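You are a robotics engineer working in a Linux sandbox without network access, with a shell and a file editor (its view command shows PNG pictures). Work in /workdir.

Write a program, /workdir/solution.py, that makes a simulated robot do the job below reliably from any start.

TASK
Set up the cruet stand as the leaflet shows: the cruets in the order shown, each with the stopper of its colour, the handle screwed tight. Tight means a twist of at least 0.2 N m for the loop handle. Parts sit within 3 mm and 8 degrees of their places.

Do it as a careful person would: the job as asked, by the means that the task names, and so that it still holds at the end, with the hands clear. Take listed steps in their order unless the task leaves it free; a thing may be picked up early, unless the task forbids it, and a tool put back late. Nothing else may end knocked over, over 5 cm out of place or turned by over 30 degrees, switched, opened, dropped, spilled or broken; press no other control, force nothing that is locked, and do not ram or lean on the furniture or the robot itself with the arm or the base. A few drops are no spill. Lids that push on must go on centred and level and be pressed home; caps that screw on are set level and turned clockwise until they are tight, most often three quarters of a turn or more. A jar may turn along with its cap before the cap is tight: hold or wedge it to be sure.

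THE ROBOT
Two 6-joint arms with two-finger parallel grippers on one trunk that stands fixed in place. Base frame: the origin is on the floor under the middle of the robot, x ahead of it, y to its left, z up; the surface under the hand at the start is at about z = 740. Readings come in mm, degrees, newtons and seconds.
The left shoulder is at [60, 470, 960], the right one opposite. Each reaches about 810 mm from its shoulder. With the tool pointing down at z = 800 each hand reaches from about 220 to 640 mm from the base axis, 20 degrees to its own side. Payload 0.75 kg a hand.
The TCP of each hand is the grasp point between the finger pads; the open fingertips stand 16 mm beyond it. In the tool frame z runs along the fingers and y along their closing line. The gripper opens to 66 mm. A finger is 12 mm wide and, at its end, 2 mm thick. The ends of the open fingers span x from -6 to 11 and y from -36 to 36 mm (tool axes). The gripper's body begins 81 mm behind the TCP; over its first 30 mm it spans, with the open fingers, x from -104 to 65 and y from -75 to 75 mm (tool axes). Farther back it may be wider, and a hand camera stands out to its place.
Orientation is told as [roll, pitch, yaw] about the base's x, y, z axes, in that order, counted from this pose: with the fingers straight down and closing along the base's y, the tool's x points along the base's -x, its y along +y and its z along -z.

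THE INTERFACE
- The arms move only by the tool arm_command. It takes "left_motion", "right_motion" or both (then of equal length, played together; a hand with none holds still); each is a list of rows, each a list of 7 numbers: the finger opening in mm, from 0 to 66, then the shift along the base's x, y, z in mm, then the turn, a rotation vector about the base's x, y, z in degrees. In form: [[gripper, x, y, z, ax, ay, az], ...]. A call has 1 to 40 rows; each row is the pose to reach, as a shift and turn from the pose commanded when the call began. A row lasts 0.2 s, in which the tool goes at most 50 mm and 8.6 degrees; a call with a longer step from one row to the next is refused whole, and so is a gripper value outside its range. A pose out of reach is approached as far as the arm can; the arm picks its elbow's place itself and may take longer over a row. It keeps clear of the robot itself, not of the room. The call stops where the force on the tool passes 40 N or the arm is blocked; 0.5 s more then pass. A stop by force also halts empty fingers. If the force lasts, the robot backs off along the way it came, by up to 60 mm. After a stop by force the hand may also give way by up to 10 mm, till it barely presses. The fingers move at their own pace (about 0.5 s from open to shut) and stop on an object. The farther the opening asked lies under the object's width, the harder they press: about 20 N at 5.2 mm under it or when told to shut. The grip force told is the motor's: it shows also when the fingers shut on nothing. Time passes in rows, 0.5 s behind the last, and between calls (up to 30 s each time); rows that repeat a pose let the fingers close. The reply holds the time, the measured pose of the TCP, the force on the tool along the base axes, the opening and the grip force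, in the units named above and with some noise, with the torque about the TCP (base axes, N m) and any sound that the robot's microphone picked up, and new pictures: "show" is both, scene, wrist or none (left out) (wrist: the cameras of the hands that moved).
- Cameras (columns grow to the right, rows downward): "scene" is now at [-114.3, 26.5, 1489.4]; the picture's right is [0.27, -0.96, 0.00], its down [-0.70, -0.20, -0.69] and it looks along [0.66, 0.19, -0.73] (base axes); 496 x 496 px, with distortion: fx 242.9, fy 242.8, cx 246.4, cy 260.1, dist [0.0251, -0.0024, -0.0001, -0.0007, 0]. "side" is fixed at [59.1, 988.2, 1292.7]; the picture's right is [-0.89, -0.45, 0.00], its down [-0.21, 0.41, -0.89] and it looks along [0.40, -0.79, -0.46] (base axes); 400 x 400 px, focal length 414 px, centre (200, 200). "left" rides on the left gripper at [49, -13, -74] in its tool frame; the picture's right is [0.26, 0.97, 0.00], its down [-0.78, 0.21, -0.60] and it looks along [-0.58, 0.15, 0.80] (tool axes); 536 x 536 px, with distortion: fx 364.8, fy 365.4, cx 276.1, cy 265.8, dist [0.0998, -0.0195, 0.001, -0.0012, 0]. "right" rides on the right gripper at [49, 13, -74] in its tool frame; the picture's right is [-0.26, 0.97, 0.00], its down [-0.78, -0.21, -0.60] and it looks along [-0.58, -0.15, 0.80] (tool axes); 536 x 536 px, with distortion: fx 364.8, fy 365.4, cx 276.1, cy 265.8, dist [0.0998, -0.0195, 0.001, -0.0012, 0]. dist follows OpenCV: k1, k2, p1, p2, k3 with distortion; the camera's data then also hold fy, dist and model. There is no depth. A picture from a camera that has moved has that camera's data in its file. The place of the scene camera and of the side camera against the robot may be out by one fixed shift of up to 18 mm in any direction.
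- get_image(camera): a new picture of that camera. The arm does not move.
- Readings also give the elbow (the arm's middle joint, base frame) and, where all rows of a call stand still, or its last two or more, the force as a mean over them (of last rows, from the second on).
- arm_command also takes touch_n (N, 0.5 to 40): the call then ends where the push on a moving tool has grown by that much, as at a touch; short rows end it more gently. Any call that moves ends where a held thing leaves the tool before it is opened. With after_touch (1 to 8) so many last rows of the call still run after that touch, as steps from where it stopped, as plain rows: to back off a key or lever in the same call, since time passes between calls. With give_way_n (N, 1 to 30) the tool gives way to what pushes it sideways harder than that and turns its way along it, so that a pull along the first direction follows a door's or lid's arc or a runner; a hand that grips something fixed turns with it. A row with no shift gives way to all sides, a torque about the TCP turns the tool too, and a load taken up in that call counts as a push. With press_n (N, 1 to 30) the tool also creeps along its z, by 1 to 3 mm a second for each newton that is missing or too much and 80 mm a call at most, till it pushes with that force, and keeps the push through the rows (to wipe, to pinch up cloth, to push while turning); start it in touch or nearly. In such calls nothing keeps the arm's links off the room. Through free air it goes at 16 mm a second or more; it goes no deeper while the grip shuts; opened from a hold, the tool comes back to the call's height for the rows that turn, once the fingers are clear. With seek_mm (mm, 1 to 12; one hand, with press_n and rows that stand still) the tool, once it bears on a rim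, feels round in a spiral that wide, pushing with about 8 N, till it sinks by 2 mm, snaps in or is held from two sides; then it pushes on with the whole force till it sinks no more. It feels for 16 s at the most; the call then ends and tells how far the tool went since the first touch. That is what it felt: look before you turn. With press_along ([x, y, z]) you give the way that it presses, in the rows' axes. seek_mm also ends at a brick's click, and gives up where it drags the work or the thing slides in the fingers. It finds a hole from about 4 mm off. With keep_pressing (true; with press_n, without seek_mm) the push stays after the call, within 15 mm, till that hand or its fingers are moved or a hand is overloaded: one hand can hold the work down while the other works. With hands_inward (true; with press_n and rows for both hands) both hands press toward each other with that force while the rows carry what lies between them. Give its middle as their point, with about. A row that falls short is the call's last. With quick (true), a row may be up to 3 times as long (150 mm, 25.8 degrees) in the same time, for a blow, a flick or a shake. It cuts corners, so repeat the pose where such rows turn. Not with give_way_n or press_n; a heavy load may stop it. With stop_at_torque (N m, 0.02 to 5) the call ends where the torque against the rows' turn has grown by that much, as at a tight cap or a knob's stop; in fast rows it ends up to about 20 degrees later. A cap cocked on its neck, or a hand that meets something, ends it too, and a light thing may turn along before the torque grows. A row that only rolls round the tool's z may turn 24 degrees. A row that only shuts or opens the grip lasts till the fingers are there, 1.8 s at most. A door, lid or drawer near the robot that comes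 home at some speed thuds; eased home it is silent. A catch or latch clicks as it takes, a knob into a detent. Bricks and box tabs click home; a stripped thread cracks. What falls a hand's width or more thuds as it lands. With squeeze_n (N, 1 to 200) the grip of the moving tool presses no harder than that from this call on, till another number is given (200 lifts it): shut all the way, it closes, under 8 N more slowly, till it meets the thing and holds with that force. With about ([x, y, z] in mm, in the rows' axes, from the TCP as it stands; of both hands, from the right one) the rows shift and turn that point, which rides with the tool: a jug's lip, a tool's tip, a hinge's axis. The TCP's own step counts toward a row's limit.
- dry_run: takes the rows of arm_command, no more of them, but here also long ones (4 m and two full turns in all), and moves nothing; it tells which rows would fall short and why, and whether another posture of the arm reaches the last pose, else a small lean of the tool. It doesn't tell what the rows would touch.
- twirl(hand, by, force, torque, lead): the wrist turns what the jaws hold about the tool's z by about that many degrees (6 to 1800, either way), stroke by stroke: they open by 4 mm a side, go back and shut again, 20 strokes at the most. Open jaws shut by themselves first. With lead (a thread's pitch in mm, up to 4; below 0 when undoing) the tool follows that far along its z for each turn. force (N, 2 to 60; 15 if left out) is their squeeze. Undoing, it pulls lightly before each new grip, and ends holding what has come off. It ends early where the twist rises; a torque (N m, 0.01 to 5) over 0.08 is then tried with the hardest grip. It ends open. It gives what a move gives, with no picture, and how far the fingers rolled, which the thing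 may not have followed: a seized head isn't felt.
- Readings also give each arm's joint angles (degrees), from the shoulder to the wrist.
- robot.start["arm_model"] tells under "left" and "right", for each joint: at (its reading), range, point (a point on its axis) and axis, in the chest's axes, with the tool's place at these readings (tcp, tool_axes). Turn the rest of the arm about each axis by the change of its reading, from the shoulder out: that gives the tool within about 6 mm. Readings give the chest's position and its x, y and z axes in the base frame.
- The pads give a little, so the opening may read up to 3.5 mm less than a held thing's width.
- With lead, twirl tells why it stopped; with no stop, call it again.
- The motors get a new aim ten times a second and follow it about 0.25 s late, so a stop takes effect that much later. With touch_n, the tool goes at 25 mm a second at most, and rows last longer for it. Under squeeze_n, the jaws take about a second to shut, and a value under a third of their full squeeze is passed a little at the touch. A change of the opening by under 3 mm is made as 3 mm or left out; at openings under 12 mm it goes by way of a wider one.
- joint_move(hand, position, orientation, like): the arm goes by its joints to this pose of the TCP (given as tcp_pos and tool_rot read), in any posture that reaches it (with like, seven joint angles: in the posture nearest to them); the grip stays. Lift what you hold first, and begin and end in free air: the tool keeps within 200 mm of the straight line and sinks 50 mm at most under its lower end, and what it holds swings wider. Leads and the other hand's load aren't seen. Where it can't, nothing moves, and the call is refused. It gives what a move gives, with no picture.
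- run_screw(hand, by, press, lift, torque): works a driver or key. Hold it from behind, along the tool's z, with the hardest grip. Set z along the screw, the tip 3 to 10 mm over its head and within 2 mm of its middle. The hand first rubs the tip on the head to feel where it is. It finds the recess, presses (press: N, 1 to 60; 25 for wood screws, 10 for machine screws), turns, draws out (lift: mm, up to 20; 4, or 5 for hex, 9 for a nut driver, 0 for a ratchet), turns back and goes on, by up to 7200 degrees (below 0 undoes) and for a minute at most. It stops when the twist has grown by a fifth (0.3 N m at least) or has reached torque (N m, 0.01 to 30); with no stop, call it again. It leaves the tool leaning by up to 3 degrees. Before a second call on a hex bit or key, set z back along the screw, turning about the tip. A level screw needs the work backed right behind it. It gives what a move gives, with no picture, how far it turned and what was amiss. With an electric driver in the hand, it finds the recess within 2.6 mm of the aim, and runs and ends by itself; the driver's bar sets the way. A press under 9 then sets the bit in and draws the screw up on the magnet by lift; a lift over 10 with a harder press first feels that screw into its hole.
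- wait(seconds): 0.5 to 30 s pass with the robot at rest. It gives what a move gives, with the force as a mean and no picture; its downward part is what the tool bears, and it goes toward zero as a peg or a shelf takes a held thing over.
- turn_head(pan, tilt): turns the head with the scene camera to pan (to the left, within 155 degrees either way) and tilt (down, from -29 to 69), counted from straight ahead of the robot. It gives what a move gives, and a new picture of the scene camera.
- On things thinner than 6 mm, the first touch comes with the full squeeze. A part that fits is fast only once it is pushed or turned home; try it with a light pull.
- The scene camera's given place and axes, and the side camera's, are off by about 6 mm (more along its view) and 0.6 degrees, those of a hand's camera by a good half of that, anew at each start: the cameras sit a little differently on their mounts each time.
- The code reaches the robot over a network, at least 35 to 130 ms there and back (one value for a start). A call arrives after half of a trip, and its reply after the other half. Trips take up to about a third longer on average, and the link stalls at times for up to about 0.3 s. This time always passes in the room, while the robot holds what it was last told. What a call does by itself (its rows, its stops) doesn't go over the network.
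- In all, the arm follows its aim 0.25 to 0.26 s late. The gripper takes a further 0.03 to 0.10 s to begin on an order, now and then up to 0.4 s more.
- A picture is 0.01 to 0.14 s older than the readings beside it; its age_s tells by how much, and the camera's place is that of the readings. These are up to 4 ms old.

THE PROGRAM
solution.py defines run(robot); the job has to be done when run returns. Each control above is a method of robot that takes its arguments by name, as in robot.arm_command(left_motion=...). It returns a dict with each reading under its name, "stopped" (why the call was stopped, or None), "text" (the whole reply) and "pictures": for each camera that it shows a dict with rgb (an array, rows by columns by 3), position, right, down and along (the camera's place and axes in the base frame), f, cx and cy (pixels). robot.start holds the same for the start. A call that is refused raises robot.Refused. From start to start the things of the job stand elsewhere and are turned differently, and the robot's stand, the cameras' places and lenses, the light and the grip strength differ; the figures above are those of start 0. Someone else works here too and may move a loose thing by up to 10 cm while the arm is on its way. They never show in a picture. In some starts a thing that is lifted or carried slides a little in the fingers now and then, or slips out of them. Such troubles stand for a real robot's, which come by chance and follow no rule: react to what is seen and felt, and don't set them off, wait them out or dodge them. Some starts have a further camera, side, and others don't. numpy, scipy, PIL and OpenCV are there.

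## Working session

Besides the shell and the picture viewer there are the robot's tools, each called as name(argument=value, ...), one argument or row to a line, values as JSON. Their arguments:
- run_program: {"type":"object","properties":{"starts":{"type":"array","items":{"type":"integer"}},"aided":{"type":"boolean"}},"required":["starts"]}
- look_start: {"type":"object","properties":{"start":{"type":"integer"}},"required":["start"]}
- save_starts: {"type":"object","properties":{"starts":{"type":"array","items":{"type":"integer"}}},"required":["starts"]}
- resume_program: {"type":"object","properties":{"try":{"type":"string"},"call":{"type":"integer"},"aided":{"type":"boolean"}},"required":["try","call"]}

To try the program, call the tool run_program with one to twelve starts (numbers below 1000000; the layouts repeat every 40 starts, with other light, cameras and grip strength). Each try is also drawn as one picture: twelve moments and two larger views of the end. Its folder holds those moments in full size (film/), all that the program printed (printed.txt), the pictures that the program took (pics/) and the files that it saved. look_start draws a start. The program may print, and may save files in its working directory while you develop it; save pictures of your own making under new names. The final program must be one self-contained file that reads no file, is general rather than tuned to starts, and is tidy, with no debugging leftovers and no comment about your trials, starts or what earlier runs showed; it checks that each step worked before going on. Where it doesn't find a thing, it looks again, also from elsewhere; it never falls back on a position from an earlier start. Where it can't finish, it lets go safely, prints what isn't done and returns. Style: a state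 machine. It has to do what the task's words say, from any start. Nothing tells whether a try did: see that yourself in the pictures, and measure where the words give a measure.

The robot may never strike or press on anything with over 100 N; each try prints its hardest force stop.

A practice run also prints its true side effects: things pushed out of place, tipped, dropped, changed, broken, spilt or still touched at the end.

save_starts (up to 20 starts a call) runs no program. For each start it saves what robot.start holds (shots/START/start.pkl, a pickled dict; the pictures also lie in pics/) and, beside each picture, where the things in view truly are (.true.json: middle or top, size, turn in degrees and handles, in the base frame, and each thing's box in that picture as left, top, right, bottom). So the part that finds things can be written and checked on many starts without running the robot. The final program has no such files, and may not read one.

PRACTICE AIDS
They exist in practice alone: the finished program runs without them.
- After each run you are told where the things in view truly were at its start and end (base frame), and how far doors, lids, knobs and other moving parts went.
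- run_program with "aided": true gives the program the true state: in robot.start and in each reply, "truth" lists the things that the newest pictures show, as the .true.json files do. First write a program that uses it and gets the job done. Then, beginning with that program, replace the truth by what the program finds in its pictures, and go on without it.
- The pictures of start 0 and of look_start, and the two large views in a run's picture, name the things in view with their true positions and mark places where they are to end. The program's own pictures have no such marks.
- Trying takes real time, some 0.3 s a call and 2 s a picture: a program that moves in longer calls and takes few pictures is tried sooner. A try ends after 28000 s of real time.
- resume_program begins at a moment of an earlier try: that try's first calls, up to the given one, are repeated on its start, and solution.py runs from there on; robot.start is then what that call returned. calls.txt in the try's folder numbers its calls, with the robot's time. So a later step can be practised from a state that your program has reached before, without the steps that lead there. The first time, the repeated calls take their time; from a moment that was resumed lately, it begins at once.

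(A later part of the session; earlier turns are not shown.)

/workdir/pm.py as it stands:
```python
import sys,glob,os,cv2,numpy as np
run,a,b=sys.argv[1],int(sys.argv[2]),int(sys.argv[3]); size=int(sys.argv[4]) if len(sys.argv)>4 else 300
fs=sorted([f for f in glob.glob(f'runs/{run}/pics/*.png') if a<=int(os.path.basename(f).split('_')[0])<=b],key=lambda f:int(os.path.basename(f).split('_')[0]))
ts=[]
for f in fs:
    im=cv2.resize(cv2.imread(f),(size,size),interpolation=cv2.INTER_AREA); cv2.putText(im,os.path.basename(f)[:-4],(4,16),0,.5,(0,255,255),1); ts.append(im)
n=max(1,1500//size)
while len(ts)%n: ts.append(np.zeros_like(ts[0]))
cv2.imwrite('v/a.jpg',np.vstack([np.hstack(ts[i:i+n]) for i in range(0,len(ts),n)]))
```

```bash
cd /workdir && python3 pm.py 043_start518 689 763 300; cat src/j_job.py
```

```text
# ---------------------------------------------------------------- the job, a state machine

STEPS = ("frame", "cruet", "stopper", "handle")
ENTRY = {"frame": STUD_TOP - FRAME_SEAT, "cruet": FRAME_SEAT + RING_HEIGHT - DISC_TOP, "stopper": PEG_LENGTH,
         "handle": STUD_TOP - HANDLE_SEAT}  # how far over its seat a part first meets the stand
THREAD = 3.6  # how far over its seat the handle rests on the thread
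ENTERED = {"frame": POST_TOP - FRAME_SEAT, "cruet": 20, "stopper": 7,
           "handle": THREAD + 3}  # from so far over its seat a part finds its own way
LOOKOUTS = [(330, 70, -15, -15), (420, 130, -15, 5), (390, 200, -5, -25), (430, 320, 15, -10), (380, 400, -15, -25)]
LEAFLET_LOOKOUTS = [(400, y, 0, 5) for y in (220, 290, 150, 80, 360)]
TIGHT, STROKE_END = 0.35, 100.0
MOST_TRIES, MOST_SETBACKS, MOST_SURVEYS, MOST_MOVES = 3, 25, 12, 90


class Job:
    """Each state is a method that returns the next state."""

    def __init__(self, robot):
        self.arms = [Arm(robot, "left"), Arm(robot, "right")]
        self.stand, self.frame, self.handle, self.block = map(Thing, ("stand", "frame", "handle", "block"))
        self.cruets = {colour: Thing("cruet", colour) for colour in TINTS}
        self.stoppers = {colour: Thing("stopper", colour) for colour in TINTS}
        self.scene = Scene(self.arms, [*self.cruets.values(), self.stand, self.frame, self.block,
                                       *self.stoppers.values(), self.handle])
        self.arm, self.move, self.shots = self.arms[0], None, []
        self.first_ring, self.unchecked = 45.0, [self.handle, *self.stoppers.values()]
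        self.tight, self.turned, self.frictions = False, 0.0, [0.1]
        self.setbacks = self.surveys = self.moves = 0

    def run(self):
        state = self.survey
        while state:
            try:
                state = state()
            except Exception as setback:  # whatever went wrong, the hands have to come clear
                print("Setback:", setback)
                self.blame()
                self.setbacks += 1
                state = self.recover if self.setbacks < MOST_SETBACKS + 6 else self.finish

    # ------------------------------------------------------------ helpers

    def seat(self, thing, base=None):
        """Where a part belongs, going by the parts under it, or on a stand at base."""
        stand = base or self.stand.pose
        floor = stand.p[2]
        if thing.kind in ("frame", "handle"):
            height = FRAME_SEAT if thing is self.frame else HANDLE_SEAT
            return Pose([*stand([0, 0, POST_TOP + 8])[:2], floor + height], upright(stand).R)
        frame = self.frame.pose if self.frame.seated else stand
        first = np.argmax([frame.R @ ring @ direction(self.first_ring) for ring in RINGS])
        place = frame(RINGS[(first + self.scene.order.index(thing.colour)) % 4])
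        if thing.kind == "cruet":
            return Pose([*place[:2], floor + DISC_TOP])
        cruet = self.cruets[thing.colour]
        mouth = cruet.pose([0, 0, CRUET_HEIGHT]) if cruet.seated else [*place[:2], floor + DISC_TOP + CRUET_HEIGHT]
        return Pose(mouth - PEG_LENGTH * UP)

    def sits(self, thing, pose, above=6, beside=5):
        """Whether a part at this pose is upright and no farther from its seat than that."""
        miss = pose.p - self.seat(thing).p
        return norm(miss[:2]) < beside and miss[2] < above and angle_between(pose.axis, UP) < 8

    def blame(self):
        """The present hold has not worked, so others are liked better from now on."""
        if self.move:
            move, thing = self.move, self.move.thing
            thing.failed_holds[move.arm, move.grasp] += 1
            move.false_stops += [move.stop.p] if move.stop else []
            if thing.failed_holds.total() % MOST_TRIES == 0:
                self.forget(thing)

    def forget(self, thing):
        """A loose thing may not be where it seemed to be, so the next survey has to find it anew."""
        if thing not in self.scene.assembly():
            thing.pose = None

    def look(self):
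        """Takes a picture with the working hand and learns from it."""
        shot = self.arm.take_picture()
        self.check_hold()
        self.scene.observe(shot)
        return shot

    def look_at_seat(self):
        before = self.stand.pose.p
        shot = self.look()
        if not self.stand.pose or norm(self.stand.pose.p - before) > 20:
            raise Setback("the stand is not where it was")
        return shot

    def use(self, arm):
        """Parks the other arm, out to its own side."""
        for other in self.arms:
            park = Pose([370, -440 * other.chain.sign, 1020], tool_axes(0))
            if other is not arm and norm(other.pose.p - park.p) > 70:
                other.opening = 66.0
                self.travel(other, park)
        self.arm = arm or self.arm

    def travel(self, arm, tool):
        """Swings to a tool pose, rising and drawing back on the way as far as needed."""
        start, goal = arm.angles, arm.chain.inverse(tool)
        if goal is None:
            raise Setback("a pose is out of reach")
        if self.scene.clutter is None:
            return arm.run(arm.arc(goal))
        terrain, points = Terrain(self.scene), hand_points(66)
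        if arm.held:
            points = np.r_[points, arm.held.grip(np.concatenate(arm.held.shape.pieces))[::3]]
        best, least = None, np.inf
        for rise, back in itertools.product((0, 25, 50, 80, 120), (0, 30, 70)):
            path = arm.arc(goal, np.array([-back, 0, rise]))
            if path and (rise + back) / 60 < least:
                cost = (rise + back) / 60 + max(terrain.crowding(arm.chain.forward(q)(points), 1e3) for q in path[1:-1])
                best, least = (path, cost) if cost < least else (best, least)
        if least > 1e3:
            raise Setback("there is no free way for the %s arm" % arm.side)
        arm.run(best)

    def rise(self, height):
        """Straight up to this height of the hand, or as near as the arm reaches."""
        for z in np.arange(height, self.arm.pose.p[2] + 5, -10):
            tool = Pose([*self.arm.pose.p[:2], z], self.arm.pose.R)
            if self.arm.chain.inverse(tool.raised(8)) is not None:
                return self.arm.go(tool, 15)

    def press_down(self, path, arrived):
        """Down along a path until the tool has arrived or bears on something; friction may feign a touch."""
        for touch in (9, 12):
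            before = self.arm.pose.p[2]
            stopped = self.arm.follow(path(), touch_n=touch)
            self.check_hold()
            if not stopped or arrived() or before - self.arm.pose.p[2] < 1:
                break

    def check_hold(self):
        if self.arm.held and self.arm.width < self.move.grasp.width / 3:
            raise Setback("the %s slipped out of the fingers" % self.arm.held.name)

    def let_go(self, pose, opening):
        arm, thing = self.arm, self.arm.held
        arm.set_opening(opening)
        arm.held = None
        self.scene.rest(thing, pose, 2, 5)
        self.scene.loosen([thing], 0, 0, 1.5 * thing.seated)

    def release(self, poses, opening):
        """Lets the held thing go, and sees from above at which of these poses it has come to rest."""
        arm, thing, height = self.arm, self.arm.held, self.arm.pose.p[2]
        grounded = arm.pose(hand_points(opening))[:, 2].min() < TABLE + 3  # fingertips on the table wedge as they open
        arm.relax()
        self.let_go(poses[0], arm.width + 8 if grounded else opening)
        if grounded:
            arm.go(arm.pose.raised(6), 3)
            arm.set_opening(opening)
        self.rise(height + 45)
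        arm.set_opening(66.0)
        shot = arm.take_picture()
        thing.pose = self.scene.likeliest(shot, thing, poses)
        self.scene.observe(shot)
        self.rise(height + LIFT)

    def waiting(self):
        """The parts that are not in place yet, in the order of the leaflet's steps."""
        return [thing for kind in STEPS for thing in self.scene.parts if thing.kind == kind and not thing.seated]

    def look_out(self, arm, lookouts):
        """Pictures from high over the table, from somewhat other places in each survey."""
        shift, turn = [((20, -10, -30), -20), ((0, 0, 0), 0), ((-20, 40, -20), 25)][self.surveys % 3]
        self.use(arm)
        arm.opening, mirror = 66.0, -arm.chain.sign
        for x, y, yaw, tilt in lookouts:
            self.travel(arm, Pose(np.add([x, y, 1000], shift) * [1, mirror, 1], tool_axes((yaw + turn) * mirror, tilt)))
            yield arm.take_picture()

    def viewpoints(self, over, count):
        """Tool poses over the stand, the easiest first, each turned well away from those before it."""
        terrain = Terrain(self.scene, [self.stand])
        costs = {spin: terrain.tool_cost(self.arm, spun(self.stand.pose, spin) @ over, 66) for spin in ANY_SPIN}
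        while count and self.stand.pose and min(costs.values()) < np.inf:
            count, spin = count - 1, min(costs, key=costs.get)
            costs = {other: cost + 3 * (abs(wrap(other - spin)) < 50) for other, cost in costs.items()}
            yield spun(self.stand.pose, spin) @ over

    # ------------------------------------------------------------ states

    def survey(self):
        """Looks over the table with both hands, from other places each time, for all that is missing."""
        scene, shots = self.scene, []
        if self.surveys == MOST_SURVEYS:
            return self.finish
        self.surveys += 1
        for arm in self.arms:
            shots += self.look_out(arm, LOOKOUTS)
            if arm not in scene.table_colour:
                colours = [table_colour(shot, scene.blockers(shot)) for shot in shots if shot.arm is arm]
                scene.table_colour[arm] = np.median(colours, axis=0)
        for shot in shots:
            scene.observe(shot)
        for thing in scene.things:
            if thing is self.block and not (scene.order or scene.read_leaflet(shots)):
                if not any(scene.read_leaflet([shot]) for shot in self.look_out(self.arms[0], LEAFLET_LOOKOUTS)):
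                    return self.survey
            if not thing.pose:
                scene.find(thing, shots)
        self.shots += shots
        if not all(thing.pose for thing in scene.parts):
            return self.survey
        scene.map_table(self.shots)
        self.shots, scene.lost = [], False
        return self.choose

    def choose(self):
        """Picks the next thing to do: the first of the leaflet's steps that isn't done."""
        scene, self.move = self.scene, None
        self.moves += 1
        if self.moves > MOST_MOVES or self.setbacks > MOST_SETBACKS:
            return self.finish
        if scene.lost or not all(thing.pose for thing in scene.parts):
            return self.survey
        if self.tight and not self.waiting():
            return self.inspect
        if self.frame.seated:
            self.first_ring = heading(self.seat(self.cruets[scene.order[0]]).p - self.frame.pose.p)
        worker = min(self.arms, key=lambda arm: norm(arm.chain.shoulder - self.frame.middle))
        for scene.margin in (4.0, 0.0):
            if not self.frame.seated and screwing_cost(worker, self.stand.pose.p, Terrain(scene, scene.parts)) > 2.5:
                self.move = self.make_way(worker)
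            elif not self.frame.seated and self.stand.shape is SHAPES["stand"]:
                self.use(worker)
                return self.study_post
            else:
                self.move = (self.frame.seated and self.clear_ahead()) or self.next_move()
            if self.move:
                return self.approach
        print("No way to go on was found; looking again.")
        return self.survey

    def next_move(self):
        """A move for one of the parts that are due, the nearest to the stand first."""
        waiting = self.waiting()
        if not waiting:
            return plan_turn(self.handle, Terrain(self.scene, [self.handle]), self.arms)
        due = [thing for thing in waiting if thing.kind == waiting[0].kind]
        due.sort(key=lambda thing: norm(thing.middle - self.stand.middle))
        moves = (plan_move(thing, self.seat(thing), Terrain(self.scene, [thing]), self.arms) for thing in due)
        return next(filter(None, moves), None) or self.free_up(due[0])

    def put_aside(self, thing, bodies, base=None):
        """The move of a thing to a stop that is clear of these (shape, pose) pairs."""
        now, later = Terrain(self.scene, [thing]), Terrain(self.scene, [thing], bodies)
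        return plan_move(thing, self.seat(thing, base), now, self.arms, later)

    def free_up(self, thing):
        """The move of a loose neighbour that keeps the hands from a thing."""
        for other in sorted(self.waiting(), key=lambda other: norm(other.middle - thing.middle))[1:4]:
            if plan_move(thing, self.seat(thing), Terrain(self.scene, [thing, other]), self.arms):
                move = self.put_aside(other, [(self.stand.shape, Pose([*thing.middle[:2], TABLE]))])
                if move:
                    return move
        return None

    def make_way(self, worker):
        """The slide of the stand into good reach, or first the move of a thing that lies in its way."""
        for _, way, blocking in slide_ways(self.stand, self.scene, worker)[:10]:
            move = plan_slide(self.stand, way, Terrain(self.scene, [self.stand] + blocking), self.arms)
            if move and blocking:
                move = self.put_aside(blocking[0], [(self.stand.shape, Pose(point)) for point in way], move.destination)
            if move:
                return move
        return None

    def clear_ahead(self):
        """The move of a thing that would be hard to get at once the cruets and stoppers are on the stand."""
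        scene, waiting = self.scene, self.waiting()
        for thing in [thing for thing in self.unchecked if thing in waiting and thing.kind != waiting[0].kind]:
            others = [other for other in waiting if other.colour and other is not thing]
            placed = [(other.shape, self.seat(other)) for other in others]
            later = plan_move(thing, self.seat(thing), Terrain(scene, [thing] + others, placed), self.arms)
            now = None if later and later.cost < 14 else self.put_aside(thing, placed)
            if later or now:
                self.unchecked.remove(thing)
                move = now if now and (not later or now.cost < later.cost - 2) else None
            else:
                move = self.free_up(thing)
            if move:
                return move
        return None

    def study_post(self):
        """Looks at the square post from several sides until two views agree on how it is turned."""
        stand, arm, yaws, place = self.stand, self.arm, [], self.stand.middle
        arm.opening = 66.0
        for tool in self.viewpoints(GRASPS["stand"][0].pose.raised(50), 4):
            self.travel(arm, tool.raised(60))
            self.look()
            if not stand.pose or norm(stand.middle - place) > 20:
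                return self.choose
            arm.go(tool)
            shot = self.look()
            self.rise(tool.p[2] + 60)
            if not stand.pose:
                return self.choose
            yaw = self.scene.post_yaw(shot, stand)
            agreeing = [other for other, _ in yaws if abs(wrap(other - yaw, 90)) < 7]
            yaws.append((yaw, shot))
            if agreeing:
                self.scene.give_post(stand, yaw + wrap(agreeing[0] - yaw, 90) / 2)
                for _, shot in yaws:
                    self.scene.enter(shot)
                    self.scene.follow(shot, stand)
                return self.choose
        raise Setback("the post could not be made out")

    def approach(self):
        """Brings the open fingers round the thing, looking on the way down whether it is still there."""
        move, thing, arm = self.move, self.move.thing, self.move.arm
        self.use(arm)
        planned, arm.opening = move.tool(), 66.0

        def still_there(for_sure=False):
            shot = self.look()
            if thing.pose and thing not in self.scene.assembly():
                self.scene.check_stance(shot, thing)
                if for_sure and not shot.verdicts.get(thing):
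                    self.scene.seek(shot, thing)
            if for_sure and not shot.verdicts.get(thing):
                return False
            return thing.pose and norm(move.tool().p - planned.p) < 20 and move.tool().angle_to(planned) < 20

        def blocked():
            return Terrain(self.scene, [thing]).strikes(move.tool()(hand_points(move.grasp.opening)))

        self.travel(arm, planned.raised(LIFT))
        if not still_there():
            return self.choose
        arm.go(move.tool().raised(40))
        if not still_there(for_sure=True) or blocked():
            return self.withdraw
        planned, arm.opening = move.tool(), move.grasp.opening
        arm.go(planned.raised(28), 6)
        arm.settle(planned.raised(26), within=1.2, height_within=6)
        stopped = arm.follow(arm.line(planned, 4), touch_n=16)
        if stopped and arm.pose.p[2] > planned.p[2] + 5:
            raise Setback("the fingers met something over the %s" % thing.name)
        arm.settle(planned, within=2, height_within=3)
        if not still_there() or norm(move.tool().p - planned.p) > 7:
            return self.withdraw
        arm.settle(move.tool(), within=1.2, height_within=1.8)
        return self.grip if norm(move.tool().p - arm.pose.p) < 3.5 else self.withdraw

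    def withdraw(self):
        """Draws the open hand back from a hold that did not line up."""
        self.blame()
        self.rise(TABLE + 190)
        return self.choose

    def grip(self):
        """Shuts the fingers, checks their width, and lifts the thing to see how it sits in them."""
        arm, thing, grasp = self.arm, self.move.thing, self.move.grasp
        held = spun(thing.pose, self.move.spin)
        arm.set_opening(0)
        if not grasp.fits(arm.width):
            width = arm.width
            arm.set_opening(grasp.opening)
            if width < grasp.width / 2:
                self.forget(thing)
            raise Setback("the fingers closed to %.1f mm on the %s" % (width, thing.name))
        grip = arm.pose.inverse() @ held
        pads = grip([0, 0, grasp.height])
        thing.grip = grip.turned(swing(grip.axis, grip.axis * [1, not grasp.aligns, 1]), pads).shifted([0, -pads[1], 0])
        arm.held, thing.pose, self.move.origin = thing, None, arm.pose
        if thing is self.stand or thing.seated:
            return self.slide if thing is self.stand else self.screw
        height = arm.pose.p[2]
        self.rise(height + 40)
        self.look()
        self.rise(height + LIFT)
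        return self.carry

    def slide(self):
        """Slides the stand over the table. It trails behind the command, so the hand goes on until it is there."""
        arm, stand, goal = self.arm, self.stand, self.move.destination.p
        aim = arm.pose.raised(3)
        for _ in range(4):
            miss = (goal - (arm.pose @ stand.grip).p) * [1, 1, 0]
            if norm(miss) < 6:
                break
            start, aim = aim, aim.shifted(miss)
            count = int(norm(miss) / 5) + 2
            arm.run([arm.solve(start.toward(aim, k / count)) for k in range(1, count + 1)])
        arm.relax()
        self.look()
        pose = arm.pose @ stand.grip
        stand.shape = SHAPES["stand"]
        self.release([Pose([*pose.p[:2], TABLE])], self.move.grasp.opening)
        return self.choose

    def carry(self):
        """Takes the held thing over its seat or its stop, or to another stop if the hand can't get there."""
        arm, thing, move = self.arm, self.arm.held, self.move
        self.check_hold()
        terrain = Terrain(self.scene)
        ready = self.stand.pose and (self.frame.seated or self.stand.shape is not SHAPES["stand"])
        if ready and not (move.destination or move.stop) and move.tries < MOST_TRIES and self.setbacks <= MOST_SETBACKS:
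            cost, move.spin = terrain.best_spin(arm, thing.grip.inverse(), move.grasp.opening,
                                                self.seat(thing), self.seat_spins(thing))
            if cost < np.inf:
                self.travel(arm, self.tool_over(LIFT))
                return self.insert
        self.scene.lost |= move.tries >= MOST_TRIES and not move.destination
        move.stop = plan_stop(move, terrain)
        self.travel(arm, move.stop.raised(LIFT))
        return self.set_down

    def seat_spins(self, thing):
        """The handle goes on with the wrist wound back for a stroke."""
        if thing is not self.handle:
            return seat_spins(thing.kind)
        ahead = heading(self.stand.pose.p - self.arm.chain.shoulder) - heading(self.stand.pose.R[:, 0])
        return [ahead - turn for turn in (0, 20)]

    def tool_over(self, height):
        """The tool pose that has the held thing so high over its seat."""
        thing = self.arm.held
        return spun(self.seat(thing), self.move.spin).raised(height) @ thing.grip.inverse()

    def height_left(self):
        thing = self.arm.held
        return (self.arm.pose @ thing.grip).p[2] - self.seat(thing).p[2]

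    def set_down(self):
        """Lowers the held thing at its stop until it, or a fingertip, is on the table."""
        arm, thing, move = self.arm, self.arm.held, self.move
        move.tries += 1
        axis = thing.grip.axis
        arm.go(move.stop.raised(40))
        self.look()
        if move.tries < 2 * MOST_TRIES and angle_between(axis, thing.grip.axis) > 4 and not move.grasp.skew:
            self.rise(move.stop.p[2] + LIFT)
            return self.carry
        points = np.r_[thing.grip(np.concatenate(thing.shape.pieces)), hand_points(arm.width)]

        def clearance(tool):
            return tool(points)[:, 2].min() - TABLE

        tool = move.stop.raised(-clearance(move.stop))
        arm.go(tool.raised(10), 8)
        arm.settle(tool.raised(8), within=3, height_within=4, leeway=4)
        self.press_down(lambda: arm.line(tool.raised(-4), 2.5), lambda: clearance(arm.pose) < 1.5)
        if len(move.false_stops) < 2 and clearance(arm.pose) > 6:
            raise Setback("the %s met something over the table" % thing.name)
        terrain = Terrain(self.scene)
        opening = next((wide for wide in (66, 54) if not terrain.strikes(arm.pose(hand_points(wide + 8)))), 0)
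        self.release([at_rest(thing.kind, arm.pose @ thing.grip)], max(opening, move.grasp.opening))
        return self.choose

    def insert(self):
        """Lines the held part up with its seat by sight and lowers it until it is home."""
        arm, thing = self.arm, self.arm.held
        entry, depth = ENTRY[thing.kind], THREAD * (thing is self.handle)
        self.move.tries += 1
        confirmed = bool(thing.colour)  # a held cruet or stopper may hide the whole stand
        for height in (entry + 35, entry + 10):
            arm.go(self.tool_over(height), 15)
            shot = self.look_at_seat()
            confirmed |= shot.shows_stand
        if not (confirmed and shot.verdicts[thing]):
            self.move.tries = MOST_TRIES
            raise Setback("the %s and its seat can't be made out" % thing.name)
        arm.settle(self.tool_over(entry + 8), thing.grip.p, within=1.2, height_within=4, leeway=4)
        arm.settle(self.tool_over(entry + 3), thing.grip.p, height_within=2, leeway=2.5)
        self.press_down(lambda: arm.sinking(thing.grip.p, self.height_left() - entry + 8),
                        lambda: self.height_left() < entry - 3)
        on_rim = self.height_left() > entry - 3 and self.sits(thing, arm.pose @ thing.grip, entry + 2, 4.5)
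        if on_rim and thing is self.handle:
            arm.feel_for_hole()
        if self.height_left() < entry - 2:
            self.press_down(lambda: arm.line(self.tool_over(depth - 6), 2.5), lambda: self.height_left() < depth + 2.5)
        self.scene.loosen(self.scene.assembly(), 1, 1)
        self.look_at_seat()
        pose = arm.pose @ thing.grip
        if self.height_left() < -4.5:
            self.move.tries = MOST_TRIES
            raise Setback("the %s met no seat" % thing.name)
        if not self.sits(thing, pose, ENTERED[thing.kind], 9):
            raise Setback("the %s did not go home" % thing.name)
        thing.seated = True
        if thing is self.handle:
            self.turned = 0.0
            return self.screw
        home = upright(Pose(self.seat(thing).p, pose.R))
        self.release([home, pose] if self.height_left() > 6 else [home], self.move.grasp.opening)
        thing.seated = not self.stand.pose or self.sits(thing, thing.pose)
        return self.choose

    def turn_handle(self, angle, step, **options):
        before = self.arm.wound
        stopped = self.arm.follow(self.arm.roll(angle, step), **options)
        self.turned += self.arm.wound - before
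        self.check_hold()
        return stopped

    def twist(self):
        """The torque against the clockwise turn, less what the wrist's friction makes of it."""
        return -self.arm.moment @ self.arm.pose.axis - np.median(self.frictions)

    def screw(self):
        """One clockwise stroke of the wrist with the handle, to its end or until the twist grows."""
        arm = self.arm
        pressing = {"press_n": 6} if self.turned > 360 * (THREAD + 1.5) else {}
        stopped = self.turn_handle(max(STROKE_END - arm.wound, 5), 5, stop_at_torque=TIGHT - 0.1, **pressing)
        if stopped or self.twist() > TIGHT / 2:
            return self.tighten
        self.frictions.append(-arm.moment @ arm.pose.axis)
        return self.regrip if self.turned < 360 * 3 * THREAD else self.finish

    def regrip(self):
        """Lets the handle go, winds the wrist back by a half turn and takes the loop again."""
        arm, handle, move = self.arm, self.handle, self.move
        pose = Pose(self.seat(handle).raised(max(THREAD - self.turned / 360, 0)).p, (arm.pose @ handle.grip).R)
        self.let_go(upright(pose), 62)
        arm.run(arm.roll(-180, 8))
        self.scene.loosen(self.scene.assembly(), 1.5, 2)
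        self.look()
        move.spin = min((0, 180), key=lambda spin: arm.pose.angle_to(spun(handle.pose, spin) @ move.grasp.pose))
        arm.settle(move.tool(), within=1.0, height_within=2.5)
        return self.grip

    def tighten(self):
        """Turns on by small steps until the wrist feels a twist well over what the task asks."""
        arm, handle = self.arm, self.handle
        while self.twist() < TIGHT:
            if arm.wound > STROKE_END + 35:
                return self.regrip
            before = self.turned
            if self.turn_handle(4, 2) or self.turned < before + 0.5:
                raise Setback("the wrist does not turn")
        twist = self.twist()
        arm.relax()
        self.scene.loosen(self.scene.assembly(), 2, 4)
        self.look()
        pose = arm.pose @ handle.grip
        if self.turned < 360 * (THREAD - 2) and not self.sits(handle, pose, 2):
            self.turn_handle(-min(self.turned + 30, arm.wound + 150), 5)
            raise Setback("the handle jams on the thread")
        self.tight = True
        print("The handle took a twist of %.2f N m." % twist)
        self.release([upright(Pose(self.seat(handle).p, pose.R))], self.move.grasp.opening)
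        return self.choose

    def inspect(self):
        """Looks the finished stand over from two sides."""
        verdicts = []
        for tool in self.viewpoints(Pose([0, 0, 205], tool_axes(0)), 2):
            self.travel(self.arm, tool)
            verdicts.append(self.look().verdicts)
        for thing in (*self.cruets.values(), *self.stoppers.values()):
            seen = [verdict.get(thing) for verdict in verdicts]
            thing.seated = self.sits(thing, thing.pose)
            if seen == [False, False]:
                thing.pose, thing.seated = None, False
        return self.choose if self.waiting() else self.finish

    def recover(self):
        """After a setback: up and away, and on with the held thing or with a fresh look."""
        arm, thing = self.arm, self.arm.held
        arm.relax()
        arm.set_opening(arm.opening)
        if thing and (thing is self.stand or thing.seated):
            self.let_go(upright(arm.pose @ thing.grip), self.move.grasp.opening)
        elif thing and arm.width < self.move.grasp.width / 3:
            arm.held = None
        self.rise(max(TABLE + 190, min(arm.pose.p[2] + 70, 990)))
        self.scene.loosen(self.scene.assembly(), 2, 2)
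        if not arm.held:
            arm.set_opening(66.0)
        if self.scene.clutter is None:
            return self.survey
        self.look()
        return self.carry if arm.held else self.choose

    def finish(self):
        """Lets go of whatever is still held where it finds a rest, takes the hands away and tells how things stand."""
        undone = ["the %s is not in its place" % thing.name for thing in self.waiting()]
        undone += ["the handle is not tight"] * (not self.tight)
        print("Not done: " + "; ".join(undone) if undone else "The cruet stand is set up.")
        with contextlib.suppress(Setback):
            if self.arm.held:
                self.arm.follow(self.arm.line(Pose([*self.arm.pose.p[:2], TABLE + 20], self.arm.pose.R), 4), touch_n=10)
                self.arm.set_opening(62)
                self.arm.held = None
            self.rise(TABLE + 210)
            self.use(None)


def run(robot):
    Job(robot).run()
```

```bash
cd /workdir && cat src/g_find.py src/h_scene.py
```

```text
# ---------------------------------------------------------------- finding things anywhere in a picture

TINTS = {"blue": (-0.32, 0.37), "yellow": (0.11, -0.65), "green": (-0.38, -0.19), "pink": (0.41, 0.06)}
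LYING = {"cruet": (90.0, 18.6), "stopper": (83.0, 7.5), "handle": (96.0, 13.8)}  # lean of the axis, height of the foot


def resting(kind, place, yaw, lying=False):
    """The pose of a thing on the table with its middle over place; lying, its top points along yaw."""
    lean, height = LYING[kind] if lying else (0.0, 0.0)
    R = rot_axis(2, yaw) @ rot_axis(1, lean)
    return Pose([*(place[:2] - R[:2] @ SHAPES[kind].middle), TABLE + height], R)


def is_lying(pose):
    return bool(pose.axis[2] < 0.7)


def at_rest(kind, pose):
    """The pose on the table that is nearest to this one."""
    lying = is_lying(pose)
    return resting(kind, pose(SHAPES[kind].middle), heading(pose.axis if lying else pose.R[:, 0]), lying)


def upright(pose):
    return Pose(pose.p, rot_axis(2, heading(pose.R[:, 0])))


def resting_doubt(kind, pose, shift, turn):
    """The covariance of a pose on the table. A lying stopper may rest on its belly or tip over onto its peg."""
    lean = 2.5 if is_lying(pose) else 0.3
    tipping = np.r_[0, 0, 0, np.cross(UP, pose.axis)] * (6 if kind == "stopper" else 0)
    return spread([shift, shift, lean], [lean, lean, turn]) + np.outer(tipping, tipping)


def table_grid(step, low=(200, -560), high=(800, 700), height=0.0):
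    x, y = np.meshgrid(np.arange(low[0], high[0], step), np.arange(low[1], high[1], step), indexing="ij")
    return np.stack([x, y, np.full(x.shape, TABLE + height)], -1)


def log_colours(view):
    """Each pixel's red and blue against its green, and its brightness, as logarithms."""
    red, green, blue = np.moveaxis(np.log(cv2.GaussianBlur(view.smooth, (0, 0), 1.0) + 6), 2, 0)
    return np.dstack([red - green, blue - green, (red + green + blue) / 3])


def table_colour(view, blockers):
    points = table_grid(8, (350, -400), (580, 400)).reshape(-1, 3)
    pixels = view.project(points[view.clear(points, blockers)])
    return np.median(view.sample(log_colours(view), pixels[None])[0], axis=0)


def colour_mask(view, tints, colour):
    way = unit(TINTS[colour])
    along, across = tints[..., :2] @ way, abs(tints[..., :2] @ [way[1], -way[0]])
    mask = (along > 0.55 * norm(TINTS[colour])) & (across < 0.35 * along + 0.03) & (view.smooth.min(2) < 200)
    return cv2.morphologyEx(mask.astype(np.uint8), cv2.MORPH_CLOSE, np.ones((5, 5), np.uint8))


def centroid(mask):
    moments = cv2.moments(mask.view(np.uint8))
    return np.array([moments["m10"], moments["m01"]]) / max(moments["m00"], 1)


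def find_coloured(view, kind, mask, blockers, wall):
    """Poses, standing or lying, in which a cruet or stopper covers blobs of the mask, each with its overlap."""
    shape, found = SHAPES[kind], []
    open_view = ~view.silhouette(blockers)
    count, labels, stats, centres = cv2.connectedComponentsWithStats(mask & open_view)
    for label in range(1, count):
        middle = view.on_level(centres[label], TABLE + 20)[0]
        scale = view.focal[0] / norm(middle - view.pose.p)
        on_bench = 180 < middle[0] < wall + 2 * shape.middle[2] and -560 < middle[1] < 700
        if not (on_bench and 0.15 < stats[label, 4] / scale ** 2 / shape.area < 2):
            continue
        fits = []
        for lying, yaw in [(False, 0)] + [(True, yaw) for yaw in range(0, 360, 30)]:
            pose, blob = resting(kind, middle, yaw, lying), labels == label
            for _ in range(3):
                cover = view.silhouette([(shape, pose)]) & open_view
                for other in np.flatnonzero(np.bincount(labels[cover], minlength=count) > stats[:, 4] / 2):
                    blob |= labels == other
                overlap = np.count_nonzero(cover & blob) / np.count_nonzero(cover | blob)
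                goal, now = view.on_level([centroid(blob), centroid(cover)], pose(shape.middle)[2])
                pose = pose.shifted(goal - now)
            fits.append((overlap, pose))
        found += [fits[0]] + sorted(fits[1:], key=lambda fit: -fit[0])[:2]
    return [(overlap, pose) for overlap, pose in found if overlap > 0.5 and pose.p[0] < wall]


def find_by_edges(view, kind, blockers, wall, step=1.5):
    """Poses on the table in which the edges of a flat part, seen from above, agree with the picture's."""
    shape, level, found = SHAPES[kind], {"stand": DISC_TOP, "block": BLOCK_HEIGHT}.get(kind, RING_HEIGHT), []
    grid = table_grid(step, high=(wall, 700), height=level)
    pixels = view.project(grid)
    shown = view.inside(pixels) & (view.sample(np.float32(view.silhouette(blockers)), pixels) == 0)
    if not shown.any():
        return []
    box = ndimage.find_objects(shown.astype(int))[0]
    grid, pixels, shown = grid[box], pixels[box], shown[box]
    maps = [view.scores(pixels, (view.project(grid + direction(22.5 * k)) - pixels)[..., ::-1] * [1, -1]) * shown
            for k in range(8)]
    reach = int(110 / step)
    maps = np.pad([cv2.GaussianBlur(each, (0, 0), 0.8) for each in maps], ((0, 0), (reach, reach), (reach, reach)))
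    stances = {"stand": [(0, False)], "frame": [(yaw, False) for yaw in range(0, 90, 6)],
               "block": [(yaw, False) for yaw in range(0, 180, 3)],
               "handle": [(yaw, True) for yaw in range(0, 360, 10)] + [(yaw, False) for yaw in range(0, 180, 20)]}
    for yaw, lying in stances[kind]:
        pose = resting(kind, np.zeros(2), yaw, lying)
        points, tangents, drawn = shape.edges(pose.inverse()(UP * 1e4))
        low = np.flatnonzero(drawn & (abs(pose(points)[:, 2] - TABLE - level) < 6))[::2]
        total = np.zeros(shown.shape, np.float32)
        for point, tangent in zip(pose(points[low]), tangents[low] @ pose.R.T):
            x, y = np.round(point[:2] / step).astype(int) + reach
            total += maps[round(heading(tangent) / 22.5) % 8, x:x + len(total), y:y + len(total[0])]
        best = np.unravel_index(total.argmax(), total.shape)
        found.append((total[best] / (len(low) + 30), pose.shifted(grid[best] * [1, 1, 0])))
    return sorted(found, key=lambda fit: -fit[0])[:3]


def find_plan_view(masks):
    """The centres, by colour, of four like dots at the corners of a square: the leaflet's view from above."""
    dots = []
    for mask in masks.values():
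        _, labels, stats, centres = cv2.connectedComponentsWithStats(ndimage.binary_fill_holes(mask).view(np.uint8))
        dots.append([(centre, area) for centre, (_, _, width, height, area) in zip(centres[1:], stats[1:])
                     if area > 60 and area > 0.6 * width * height and 0.5 < width / height < 2])
    best, least = None, 0.25
    for four in itertools.product(*dots):
        centres, areas = (np.array(column, float) for column in zip(*four))
        order = np.argsort([heading(centre) for centre in centres - centres.mean(0)])
        a, b, c, d = centres[order]
        side = np.sqrt(abs(np.linalg.det([a - c, b - d])) / 2) + 1e-6
        fault = norm(a - b + c - d) / side + np.log(areas).std() / 3 + abs(np.sqrt(areas.mean()) / side - 0.52)
        if fault < least:
            best, least = {list(masks)[k]: centres[k] for k in order}, fault
    return best


CELL = 4.0
MAP = table_grid(CELL)


def cells(points):
    """Indices into a map of the table."""
    index = np.clip(np.round((points[..., :2] - MAP[0, 0, :2]) / CELL).astype(int), 0, np.array(MAP.shape[:2]) - 1)
    return index[..., 0], index[..., 1]


def relief(shape, pose):
    """A map of how high the shape stands over the table."""
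    heights = np.zeros(MAP.shape[:2], np.float32)
    for piece in sorted((pose(piece) for piece in shape.pieces), key=lambda piece: piece[:, 2].max()):
        outline = cv2.convexHull(np.stack(cells(piece)[::-1], 1).astype(np.int32))
        cv2.fillConvexPoly(heights, outline, float(piece[:, 2].max() - TABLE))
    return heights


# ---------------------------------------------------------------- keeping track of the scene

LEAST_SCORE = {"stand": 0.62, "frame": 0.7, "handle": 0.55, "cruet": 1.0, "stopper": 0.85, "block": 0.7}


class Scene(World):
    """Finds the things in pictures and follows them from picture to picture."""

    def __init__(self, arms, things):
        super().__init__(arms, things)
        self.table_colour, self.order, self.wall = {}, None, 800.0
        self.parts = [thing for thing in things if thing.kind != "block"]
        self.stand, self.load = next(thing for thing in things if thing.kind == "stand"), {}
        self.leaflets = self.clutter = self.on_table = None
        self.margin, self.lost, self.dice = 4.0, False, np.random.default_rng(0)

    def tints(self, shot):
        """The picture's colours against those of the table."""
        if shot.tints is None:
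            shot.tints = log_colours(shot) - self.table_colour[shot.arm]
        return shot.tints

    def coloured(self, shot, thing, pose):
        """The shares of a thing's outline, and of a band around it, that are filled with its colour."""
        cover = shot.silhouette([(thing.shape, pose)])
        distance = cv2.distanceTransform(np.uint8(~cover), cv2.DIST_L2, 3) / np.sqrt(cover.sum() + 1)
        alike = [other for other in self.things if other.colour == thing.colour and other is not thing]
        fingers, *alike = self.blockers(shot, *(other for other in self.things if other not in alike))
        band = (distance > 0.2) & (distance < 0.6) & ~ndimage.binary_dilation(shot.silhouette(alike), iterations=4)
        if thing.kind == "cruet":
            cover &= ~shot.silhouette([fingers])
        mask = colour_mask(shot, self.tints(shot), thing.colour)
        return [mask[region].sum() / max(region.sum(), 1) for region in (cover, band)]

    def follow(self, shot, thing):
        """Sights a thing where it is thought to be. True if it is there, False if not, None if it can't be told."""
        if shot.contour(thing.shape, thing.pose, self.blockers(shot, thing))[3] < 0.3:
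            return None
        sighting = self.sight(shot, thing)
        inside, around = self.coloured(shot, thing, sighting.pose) if thing.colour else (0.33, 0)
        there = sighting.match > np.clip(0.3 * (1 - inside + 2 * around), 0.1, 0.33)
        if self.range_of_search(shot, thing) > 26:  # wide enough to take in a neighbour of the same shape
            there &= inside > 0.45 if thing.colour else sighting.match > 0.36
        if there and self.learn(shot, thing, sighting):
            return True
        return False if sighting.share > (0.7 if sighting.match > 0.12 else 0.5) else None

    def follow_held(self, shot):
        """Sees how the held thing sits in the fingers, for it may slide there. False if that can't be made out."""
        thing, tool = shot.arm.held, shot.tool
        expected, blockers = tool @ thing.grip, self.blockers(shot, thing)
        pads, (x, y, z) = tool([0, 0, 9]), tool.R.T
        ways = np.array([np.r_[2 * x, 0, 0, 0], np.r_[2 * z, 0, 0, 0], np.r_[0, 0, 0, 3 * expected.axis],
                         3 * np.r_[np.radians(np.cross(y, expected(thing.shape.middle) - pads)), y]])
        doubt = ways.T @ ways + spread(0.5, 1.0)

        def worth(sighting):
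            moved = sighting.pose @ expected.inverse()
            return sighting.match - 0.006 * norm(moved(pads) - pads) - 0.003 * abs(rotvec(moved.R) @ y)

        best = other = shot.fit(thing.shape, expected, doubt, blockers)
        if best.match < 0.52 and best.share > 0.3:
            for count, scatter in ((110, (2.2, 2.2, 1.2, 3.5)), (40, (1.2, 1.2, 1, 1.5)), (20, (0.7, 0.7, 0.7, 0.7))):
                changes = self.dice.normal(0, scatter, (count, 4)) @ ways
                guesses = [changed_pose(other.pose, change, thing.shape) for change in changes]
                other = max([other] + [shot.fit(thing.shape, guess, doubt, blockers) for guess in guesses], key=worth)
            best = other if worth(other) > worth(best) + 0.05 else best
        made_out = best.match > (0.2 if norm(pose_change(expected, best.pose, thing.shape)) < 6 else 0.28)
        if made_out:
            thing.grip = tool.inverse() @ best.pose
        return made_out or best.share < 0.3

    def likeliest(self, shot, thing, poses):
        """The one of these poses that the picture bears out best."""
        blockers = self.blockers(shot, thing)
        return max(poses, key=lambda pose: shot.fit(thing.shape, pose, spread(1.5, 1.5), blockers,
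                                                    shot.slide(thing.shape, pose, 4, blockers)).match)

    def candidates(self, shot, thing, load):
        """Places in a picture where a thing may be, each as (score, rough pose, sighting, picture)."""
        shape, blockers = SHAPES[thing.kind], self.blockers(shot, thing, *load)
        if thing.colour:
            mask = colour_mask(shot, self.tints(shot), thing.colour)
            rough = find_coloured(shot, thing.kind, mask, blockers, self.wall)
        else:
            rough = find_by_edges(shot, thing.kind, blockers, self.wall)
        if load:
            shape = Shape([Placed(each.shape, pose) for each, pose in load.items()], shape.middle[2])
            rough = [(score, pose.turned(rot_axis(2, yaw))) for score, pose in rough for yaw in range(-30, 31, 10)]
        for score, pose in rough:
            doubt = resting_doubt(thing.kind, pose, 10, 10) + spread([0, 0, 5], [1.5, 1.5, 0])
            sighting = shot.fit(shape, pose, doubt, blockers)
            letdowns = sum(norm(pose(thing.shape.middle) - place) < 25 for place in thing.false_places)
            score = (score + sighting.match) * min(1, 0.5 + 0.6 * sighting.share)
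            score += 0.15 * (bool(load) - letdowns) - 0.06 * bool(thing.colour and is_lying(pose))
            if thing.colour and score > LEAST_SCORE[thing.kind]:  # a patch of something larger is no find
                score -= self.coloured(shot, thing, sighting.pose)[1]
            yield score, pose, sighting, shot

    def rest(self, thing, pose, shift, turn):
        self.put(thing, pose, resting_doubt(thing.kind, pose, shift, turn))

    def find(self, thing, shots):
        """Looks for a thing all over these pictures; for the stand, together with what was on it."""
        load = self.load if thing is self.stand and len(self.load) > 1 else {}
        for shot in shots:
            shot.locate()
        found = [each for shot in shots for each in self.candidates(shot, thing, load)]
        score, pose, sighting, first = max(found, key=lambda each: each[0], default=(0, None, None, None))
        if score <= LEAST_SCORE[thing.kind]:
            return False
        thing.shape, thing.seated = thing.shape if load else SHAPES[thing.kind], False
        self.rest(thing, pose, 30, 20)
        self.enter(first)
        self.learn(first, thing, sighting)
        base = thing.pose
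        for each, place in load.items():
            self.rest(each, base @ place, 1, 1)
        self.loosen(list(load), 4, 4)
        for shot in shots:
            if shot is not first:
                self.enter(shot)
                self.follow(shot, thing)
        return True

    def check_stance(self, shot, thing):
        """From close by it is plain whether a loose thing stands, lies or leans on something, and which way."""
        kind, shape, blockers, rivals = thing.kind, thing.shape, self.blockers(shot, thing), []
        for pose, leaning in self.stances(shot, thing):
            loose = spread([0, 0, 5], [5, 5, 0]) * leaning
            doubt = resting_doubt(kind, pose, 6, 10) + spread([0, 0, 1.5], [1.5, 1.5, 0]) + loose
            sighting = shot.fit(shape, pose, doubt, blockers, shot.slide(shape, pose, 6, blockers))
            rivals.append((sighting.match - 0.04 * leaning, sighting, pose, loose))
        match, sighting, pose, loose = max(rivals, key=lambda rival: rival[0], default=(0, None, None, None))
        if match > max(self.sight(shot, thing).match + 0.08, 0.3) and sighting.share > 0.45 + 0.15 * bool(thing.colour):
            self.put(thing, pose, resting_doubt(kind, pose, 30, 20) + loose)
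            shot.verdicts[thing] = self.learn(shot, thing, sighting)

    def stances(self, shot, thing):
        """Other poses in which a thing would look much the same, and whether it leans on a neighbour in each."""
        def on_sight_line(pose):
            middle = pose(thing.shape.middle)
            return pose.shifted(shot.on_level(shot.project(thing.middle), middle[2])[0] - middle)

        if thing.colour:
            for yaw, lying in [(0, False)] + [(yaw, True) for yaw in range(0, 360, 20)]:
                yield on_sight_line(resting(thing.kind, thing.middle, yaw, lying)), False
        if thing.kind == "frame":
            for ring, neighbour in loop_of(RINGS):
                yield thing.pose @ Pose(neighbour - ring), False
        footprint = ndimage.binary_dilation(relief(thing.shape, thing.pose) > 0, iterations=2)
        others = [other for other in self.things if other.pose and other is not thing]
        if any(relief(other.shape, other.pose)[footprint].any() for other in others):
            points = np.concatenate(thing.shape.pieces)
            for bearing, lean in [(0, 0), *itertools.product(range(0, 360, 45), (10, 20))]:
                pose = at_rest(thing.kind, thing.pose).turned(rot(lean * direction(bearing)))
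                yield on_sight_line(pose.raised(TABLE + DISC_TOP * (lean == 0) - pose(points)[:, 2].min())), True

    def check_stand(self, shot):
        """Whether the picture shows the stand and all on it at its place. If it is plainly gone, it is sought."""
        stand = self.stand
        if not stand.pose or norm(stand.middle - shot.pose.p) > 300:
            return False
        base = Pose(stand.pose.p)
        load = {thing: base.inverse() @ thing.pose for thing in self.assembly()}
        whole = Shape([Placed(thing.shape, pose) for thing, pose in load.items()], stand.shape.middle[2])
        doubt, blockers = self.doubt(shot, stand) + spread([3, 3, 1], [0.5, 0.5, 3]), self.blockers(shot, *load)
        sighting = shot.fit(whole, base, doubt, blockers, shot.slide(whole, base, 10, blockers))
        if sighting.count > 150 and sighting.match < 0.2:
            self.load = load
            self.seek(shot, stand)
        return sighting.count > 100 and sighting.match > 0.3

    def seek(self, shot, thing):
        """Finds a thing that is gone from its place elsewhere in the picture, or gives it up as lost."""
        if not self.find(thing, [shot]):
            thing.false_places.append(thing.middle)
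            thing.pose, self.lost = None, True

    def observe(self, shot):
        """Brings all that the picture shows up to date."""
        self.enter(shot)
        shot.verdicts = {shot.arm.held: self.follow_held(shot)} if shot.arm.held else {}
        shot.shows_stand = self.check_stand(shot)
        near = [thing for thing in self.things if thing.pose and norm(thing.middle - shot.pose.p) < 380]
        near.sort(key=lambda thing: norm(thing.middle - shot.pose.p) - thing.shape.area ** 0.5)
        shot.verdicts.update({thing: self.follow(shot, thing) for thing in near})
        for thing in near:
            if shot.verdicts[thing] is not False or norm(thing.middle - shot.pose.p) > 300:
                continue
            group = self.assembly() if thing in self.assembly() else []
            self.loosen(group or [thing], 5, 5)
            shot.verdicts[thing] = self.follow(shot, thing)
            if shot.verdicts[thing] is False and not group:
                self.seek(shot, thing)

    def missing(self):
        """The parts that were missed at their places and have not been found again."""
        held = [arm.held for arm in self.arms]
        return [thing for thing in self.parts if thing.false_places and not thing.pose and thing not in held]

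    def assembly(self):
        """The stand and all that sits on it."""
        return [thing for thing in [self.stand] + [thing for thing in self.parts if thing.seated] if thing.pose]

    def post_yaw(self, shot, stand):
        """How the stand's square post is turned, within a quarter turn."""
        post, doubt, blockers = Shape([POST], 52), spread(0.4, [0.2, 0.2, 5]), self.blockers(shot)
        sightings = [shot.fit(post, Pose(stand.pose.p, rot_axis(2, yaw)), doubt, blockers, lengths=(3, 2))
                     for yaw in range(0, 90, 10)]
        return heading(max(sightings, key=lambda sighting: sighting.match).pose.R[:, 0])

    def give_post(self, stand, yaw):
        """From now on the stand's model has its square post, turned by yaw."""
        index = self.block[stand][5]
        self.covariance[index], self.covariance[:, index] = 0, 0
        self.covariance[index, index] = 3.0 ** 2
        stand.shape, stand.pose = make_stand(POST), stand.pose.turned(rot_axis(2, yaw - heading(stand.pose.R[:, 0])))

    def read_leaflet(self, shots):
        """Reads the cruets' colours clockwise from the far left, and the line where the leaflets stand, if it can."""
        orders, places = [], []
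        for shot in shots:
            shot.locate()
            open_view = ~shot.silhouette(self.blockers(shot))
            dots = find_plan_view({colour: colour_mask(shot, self.tints(shot), colour) & open_view for colour in TINTS})
            if dots:
                points = shot.on_level(list(dots.values()), TABLE + PLAN_VIEW_HEIGHT)
                first = np.argmax(points[:, 0] + points[:, 1])
                orders.append(tuple(dots)[first:] + tuple(dots)[:first])
                places.append(points.mean(0))
        if orders:
            x, y, _ = np.median(places, axis=0)
            self.order, self.wall = max(orders, key=orders.count), x - PLAN_VIEW_SETBACK
            depth = np.where(MAP[..., 1] > y - 70, 150, 36)  # this leaflet leans back; its neighbours may lean forward
            self.leaflets = LEAFLET_HEIGHT * np.clip((MAP[..., 0] - self.wall) / depth, 0, 1)
        return bool(orders)

    def map_table(self, shots):
        """Where the table is bare, and how high other things stand on it: all that no picture sees through."""
        levels = np.arange(3, 66, 6)
        voxels = np.stack([table_grid(CELL, height=level) for level in levels])
        through, against = np.zeros(voxels.shape[:3], bool), []
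        for shot in shots:
            shot.locate()
            tints = cv2.GaussianBlur(self.tints(shot), (0, 0), 2)
            tinge = ndimage.grey_closing(np.hypot(tints[..., 0], tints[..., 1]) + (tints[..., 2] < -1.2), 9)
            known = cv2.dilate(np.uint8(shot.silhouette(self.blockers(shot))), np.ones((11, 11), np.uint8))
            pixels = shot.project(voxels)
            x, y = np.moveaxis(np.clip(pixels, 0, shot.size - 1).astype(int), -1, 0)
            telling = shot.inside(pixels) & (known[y, x] == 0)
            through |= telling & (tinge[y, x] < 0.05)
            against.append(telling & (tinge[y, x] > 0.16))
        footprints = sum(relief(thing.shape, thing.pose) for thing in self.things if thing.pose) > 0
        top = (through[0] | footprints) & (MAP[..., 0] < self.wall)
        labels, _ = ndimage.label(ndimage.binary_opening(top, iterations=3))
        outline = cv2.convexHull(cv2.findNonZero(np.uint8(labels == np.bincount(labels[labels > 0]).argmax())))
        self.on_table = cv2.fillConvexPoly(np.zeros(labels.shape, np.uint8), outline, 1) > 0
        inland = ndimage.binary_erosion(self.on_table, iterations=2)
        for shot, tinged in zip(shots, against):  # the floor beyond the table's edge is no obstacle
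            eye = shot.pose.p
            behind = eye + (voxels - eye) * (eye[2] - TABLE) / (eye[2] - voxels[..., 2:])
            tinged &= inland[cells(behind)] | (behind[..., 0] > self.wall - 20)
        solid = np.any(against, axis=0) & ~through & inland
        self.clutter = ndimage.grey_opening(np.cumprod(solid, axis=0).sum(0) * 6.0, 3)
```

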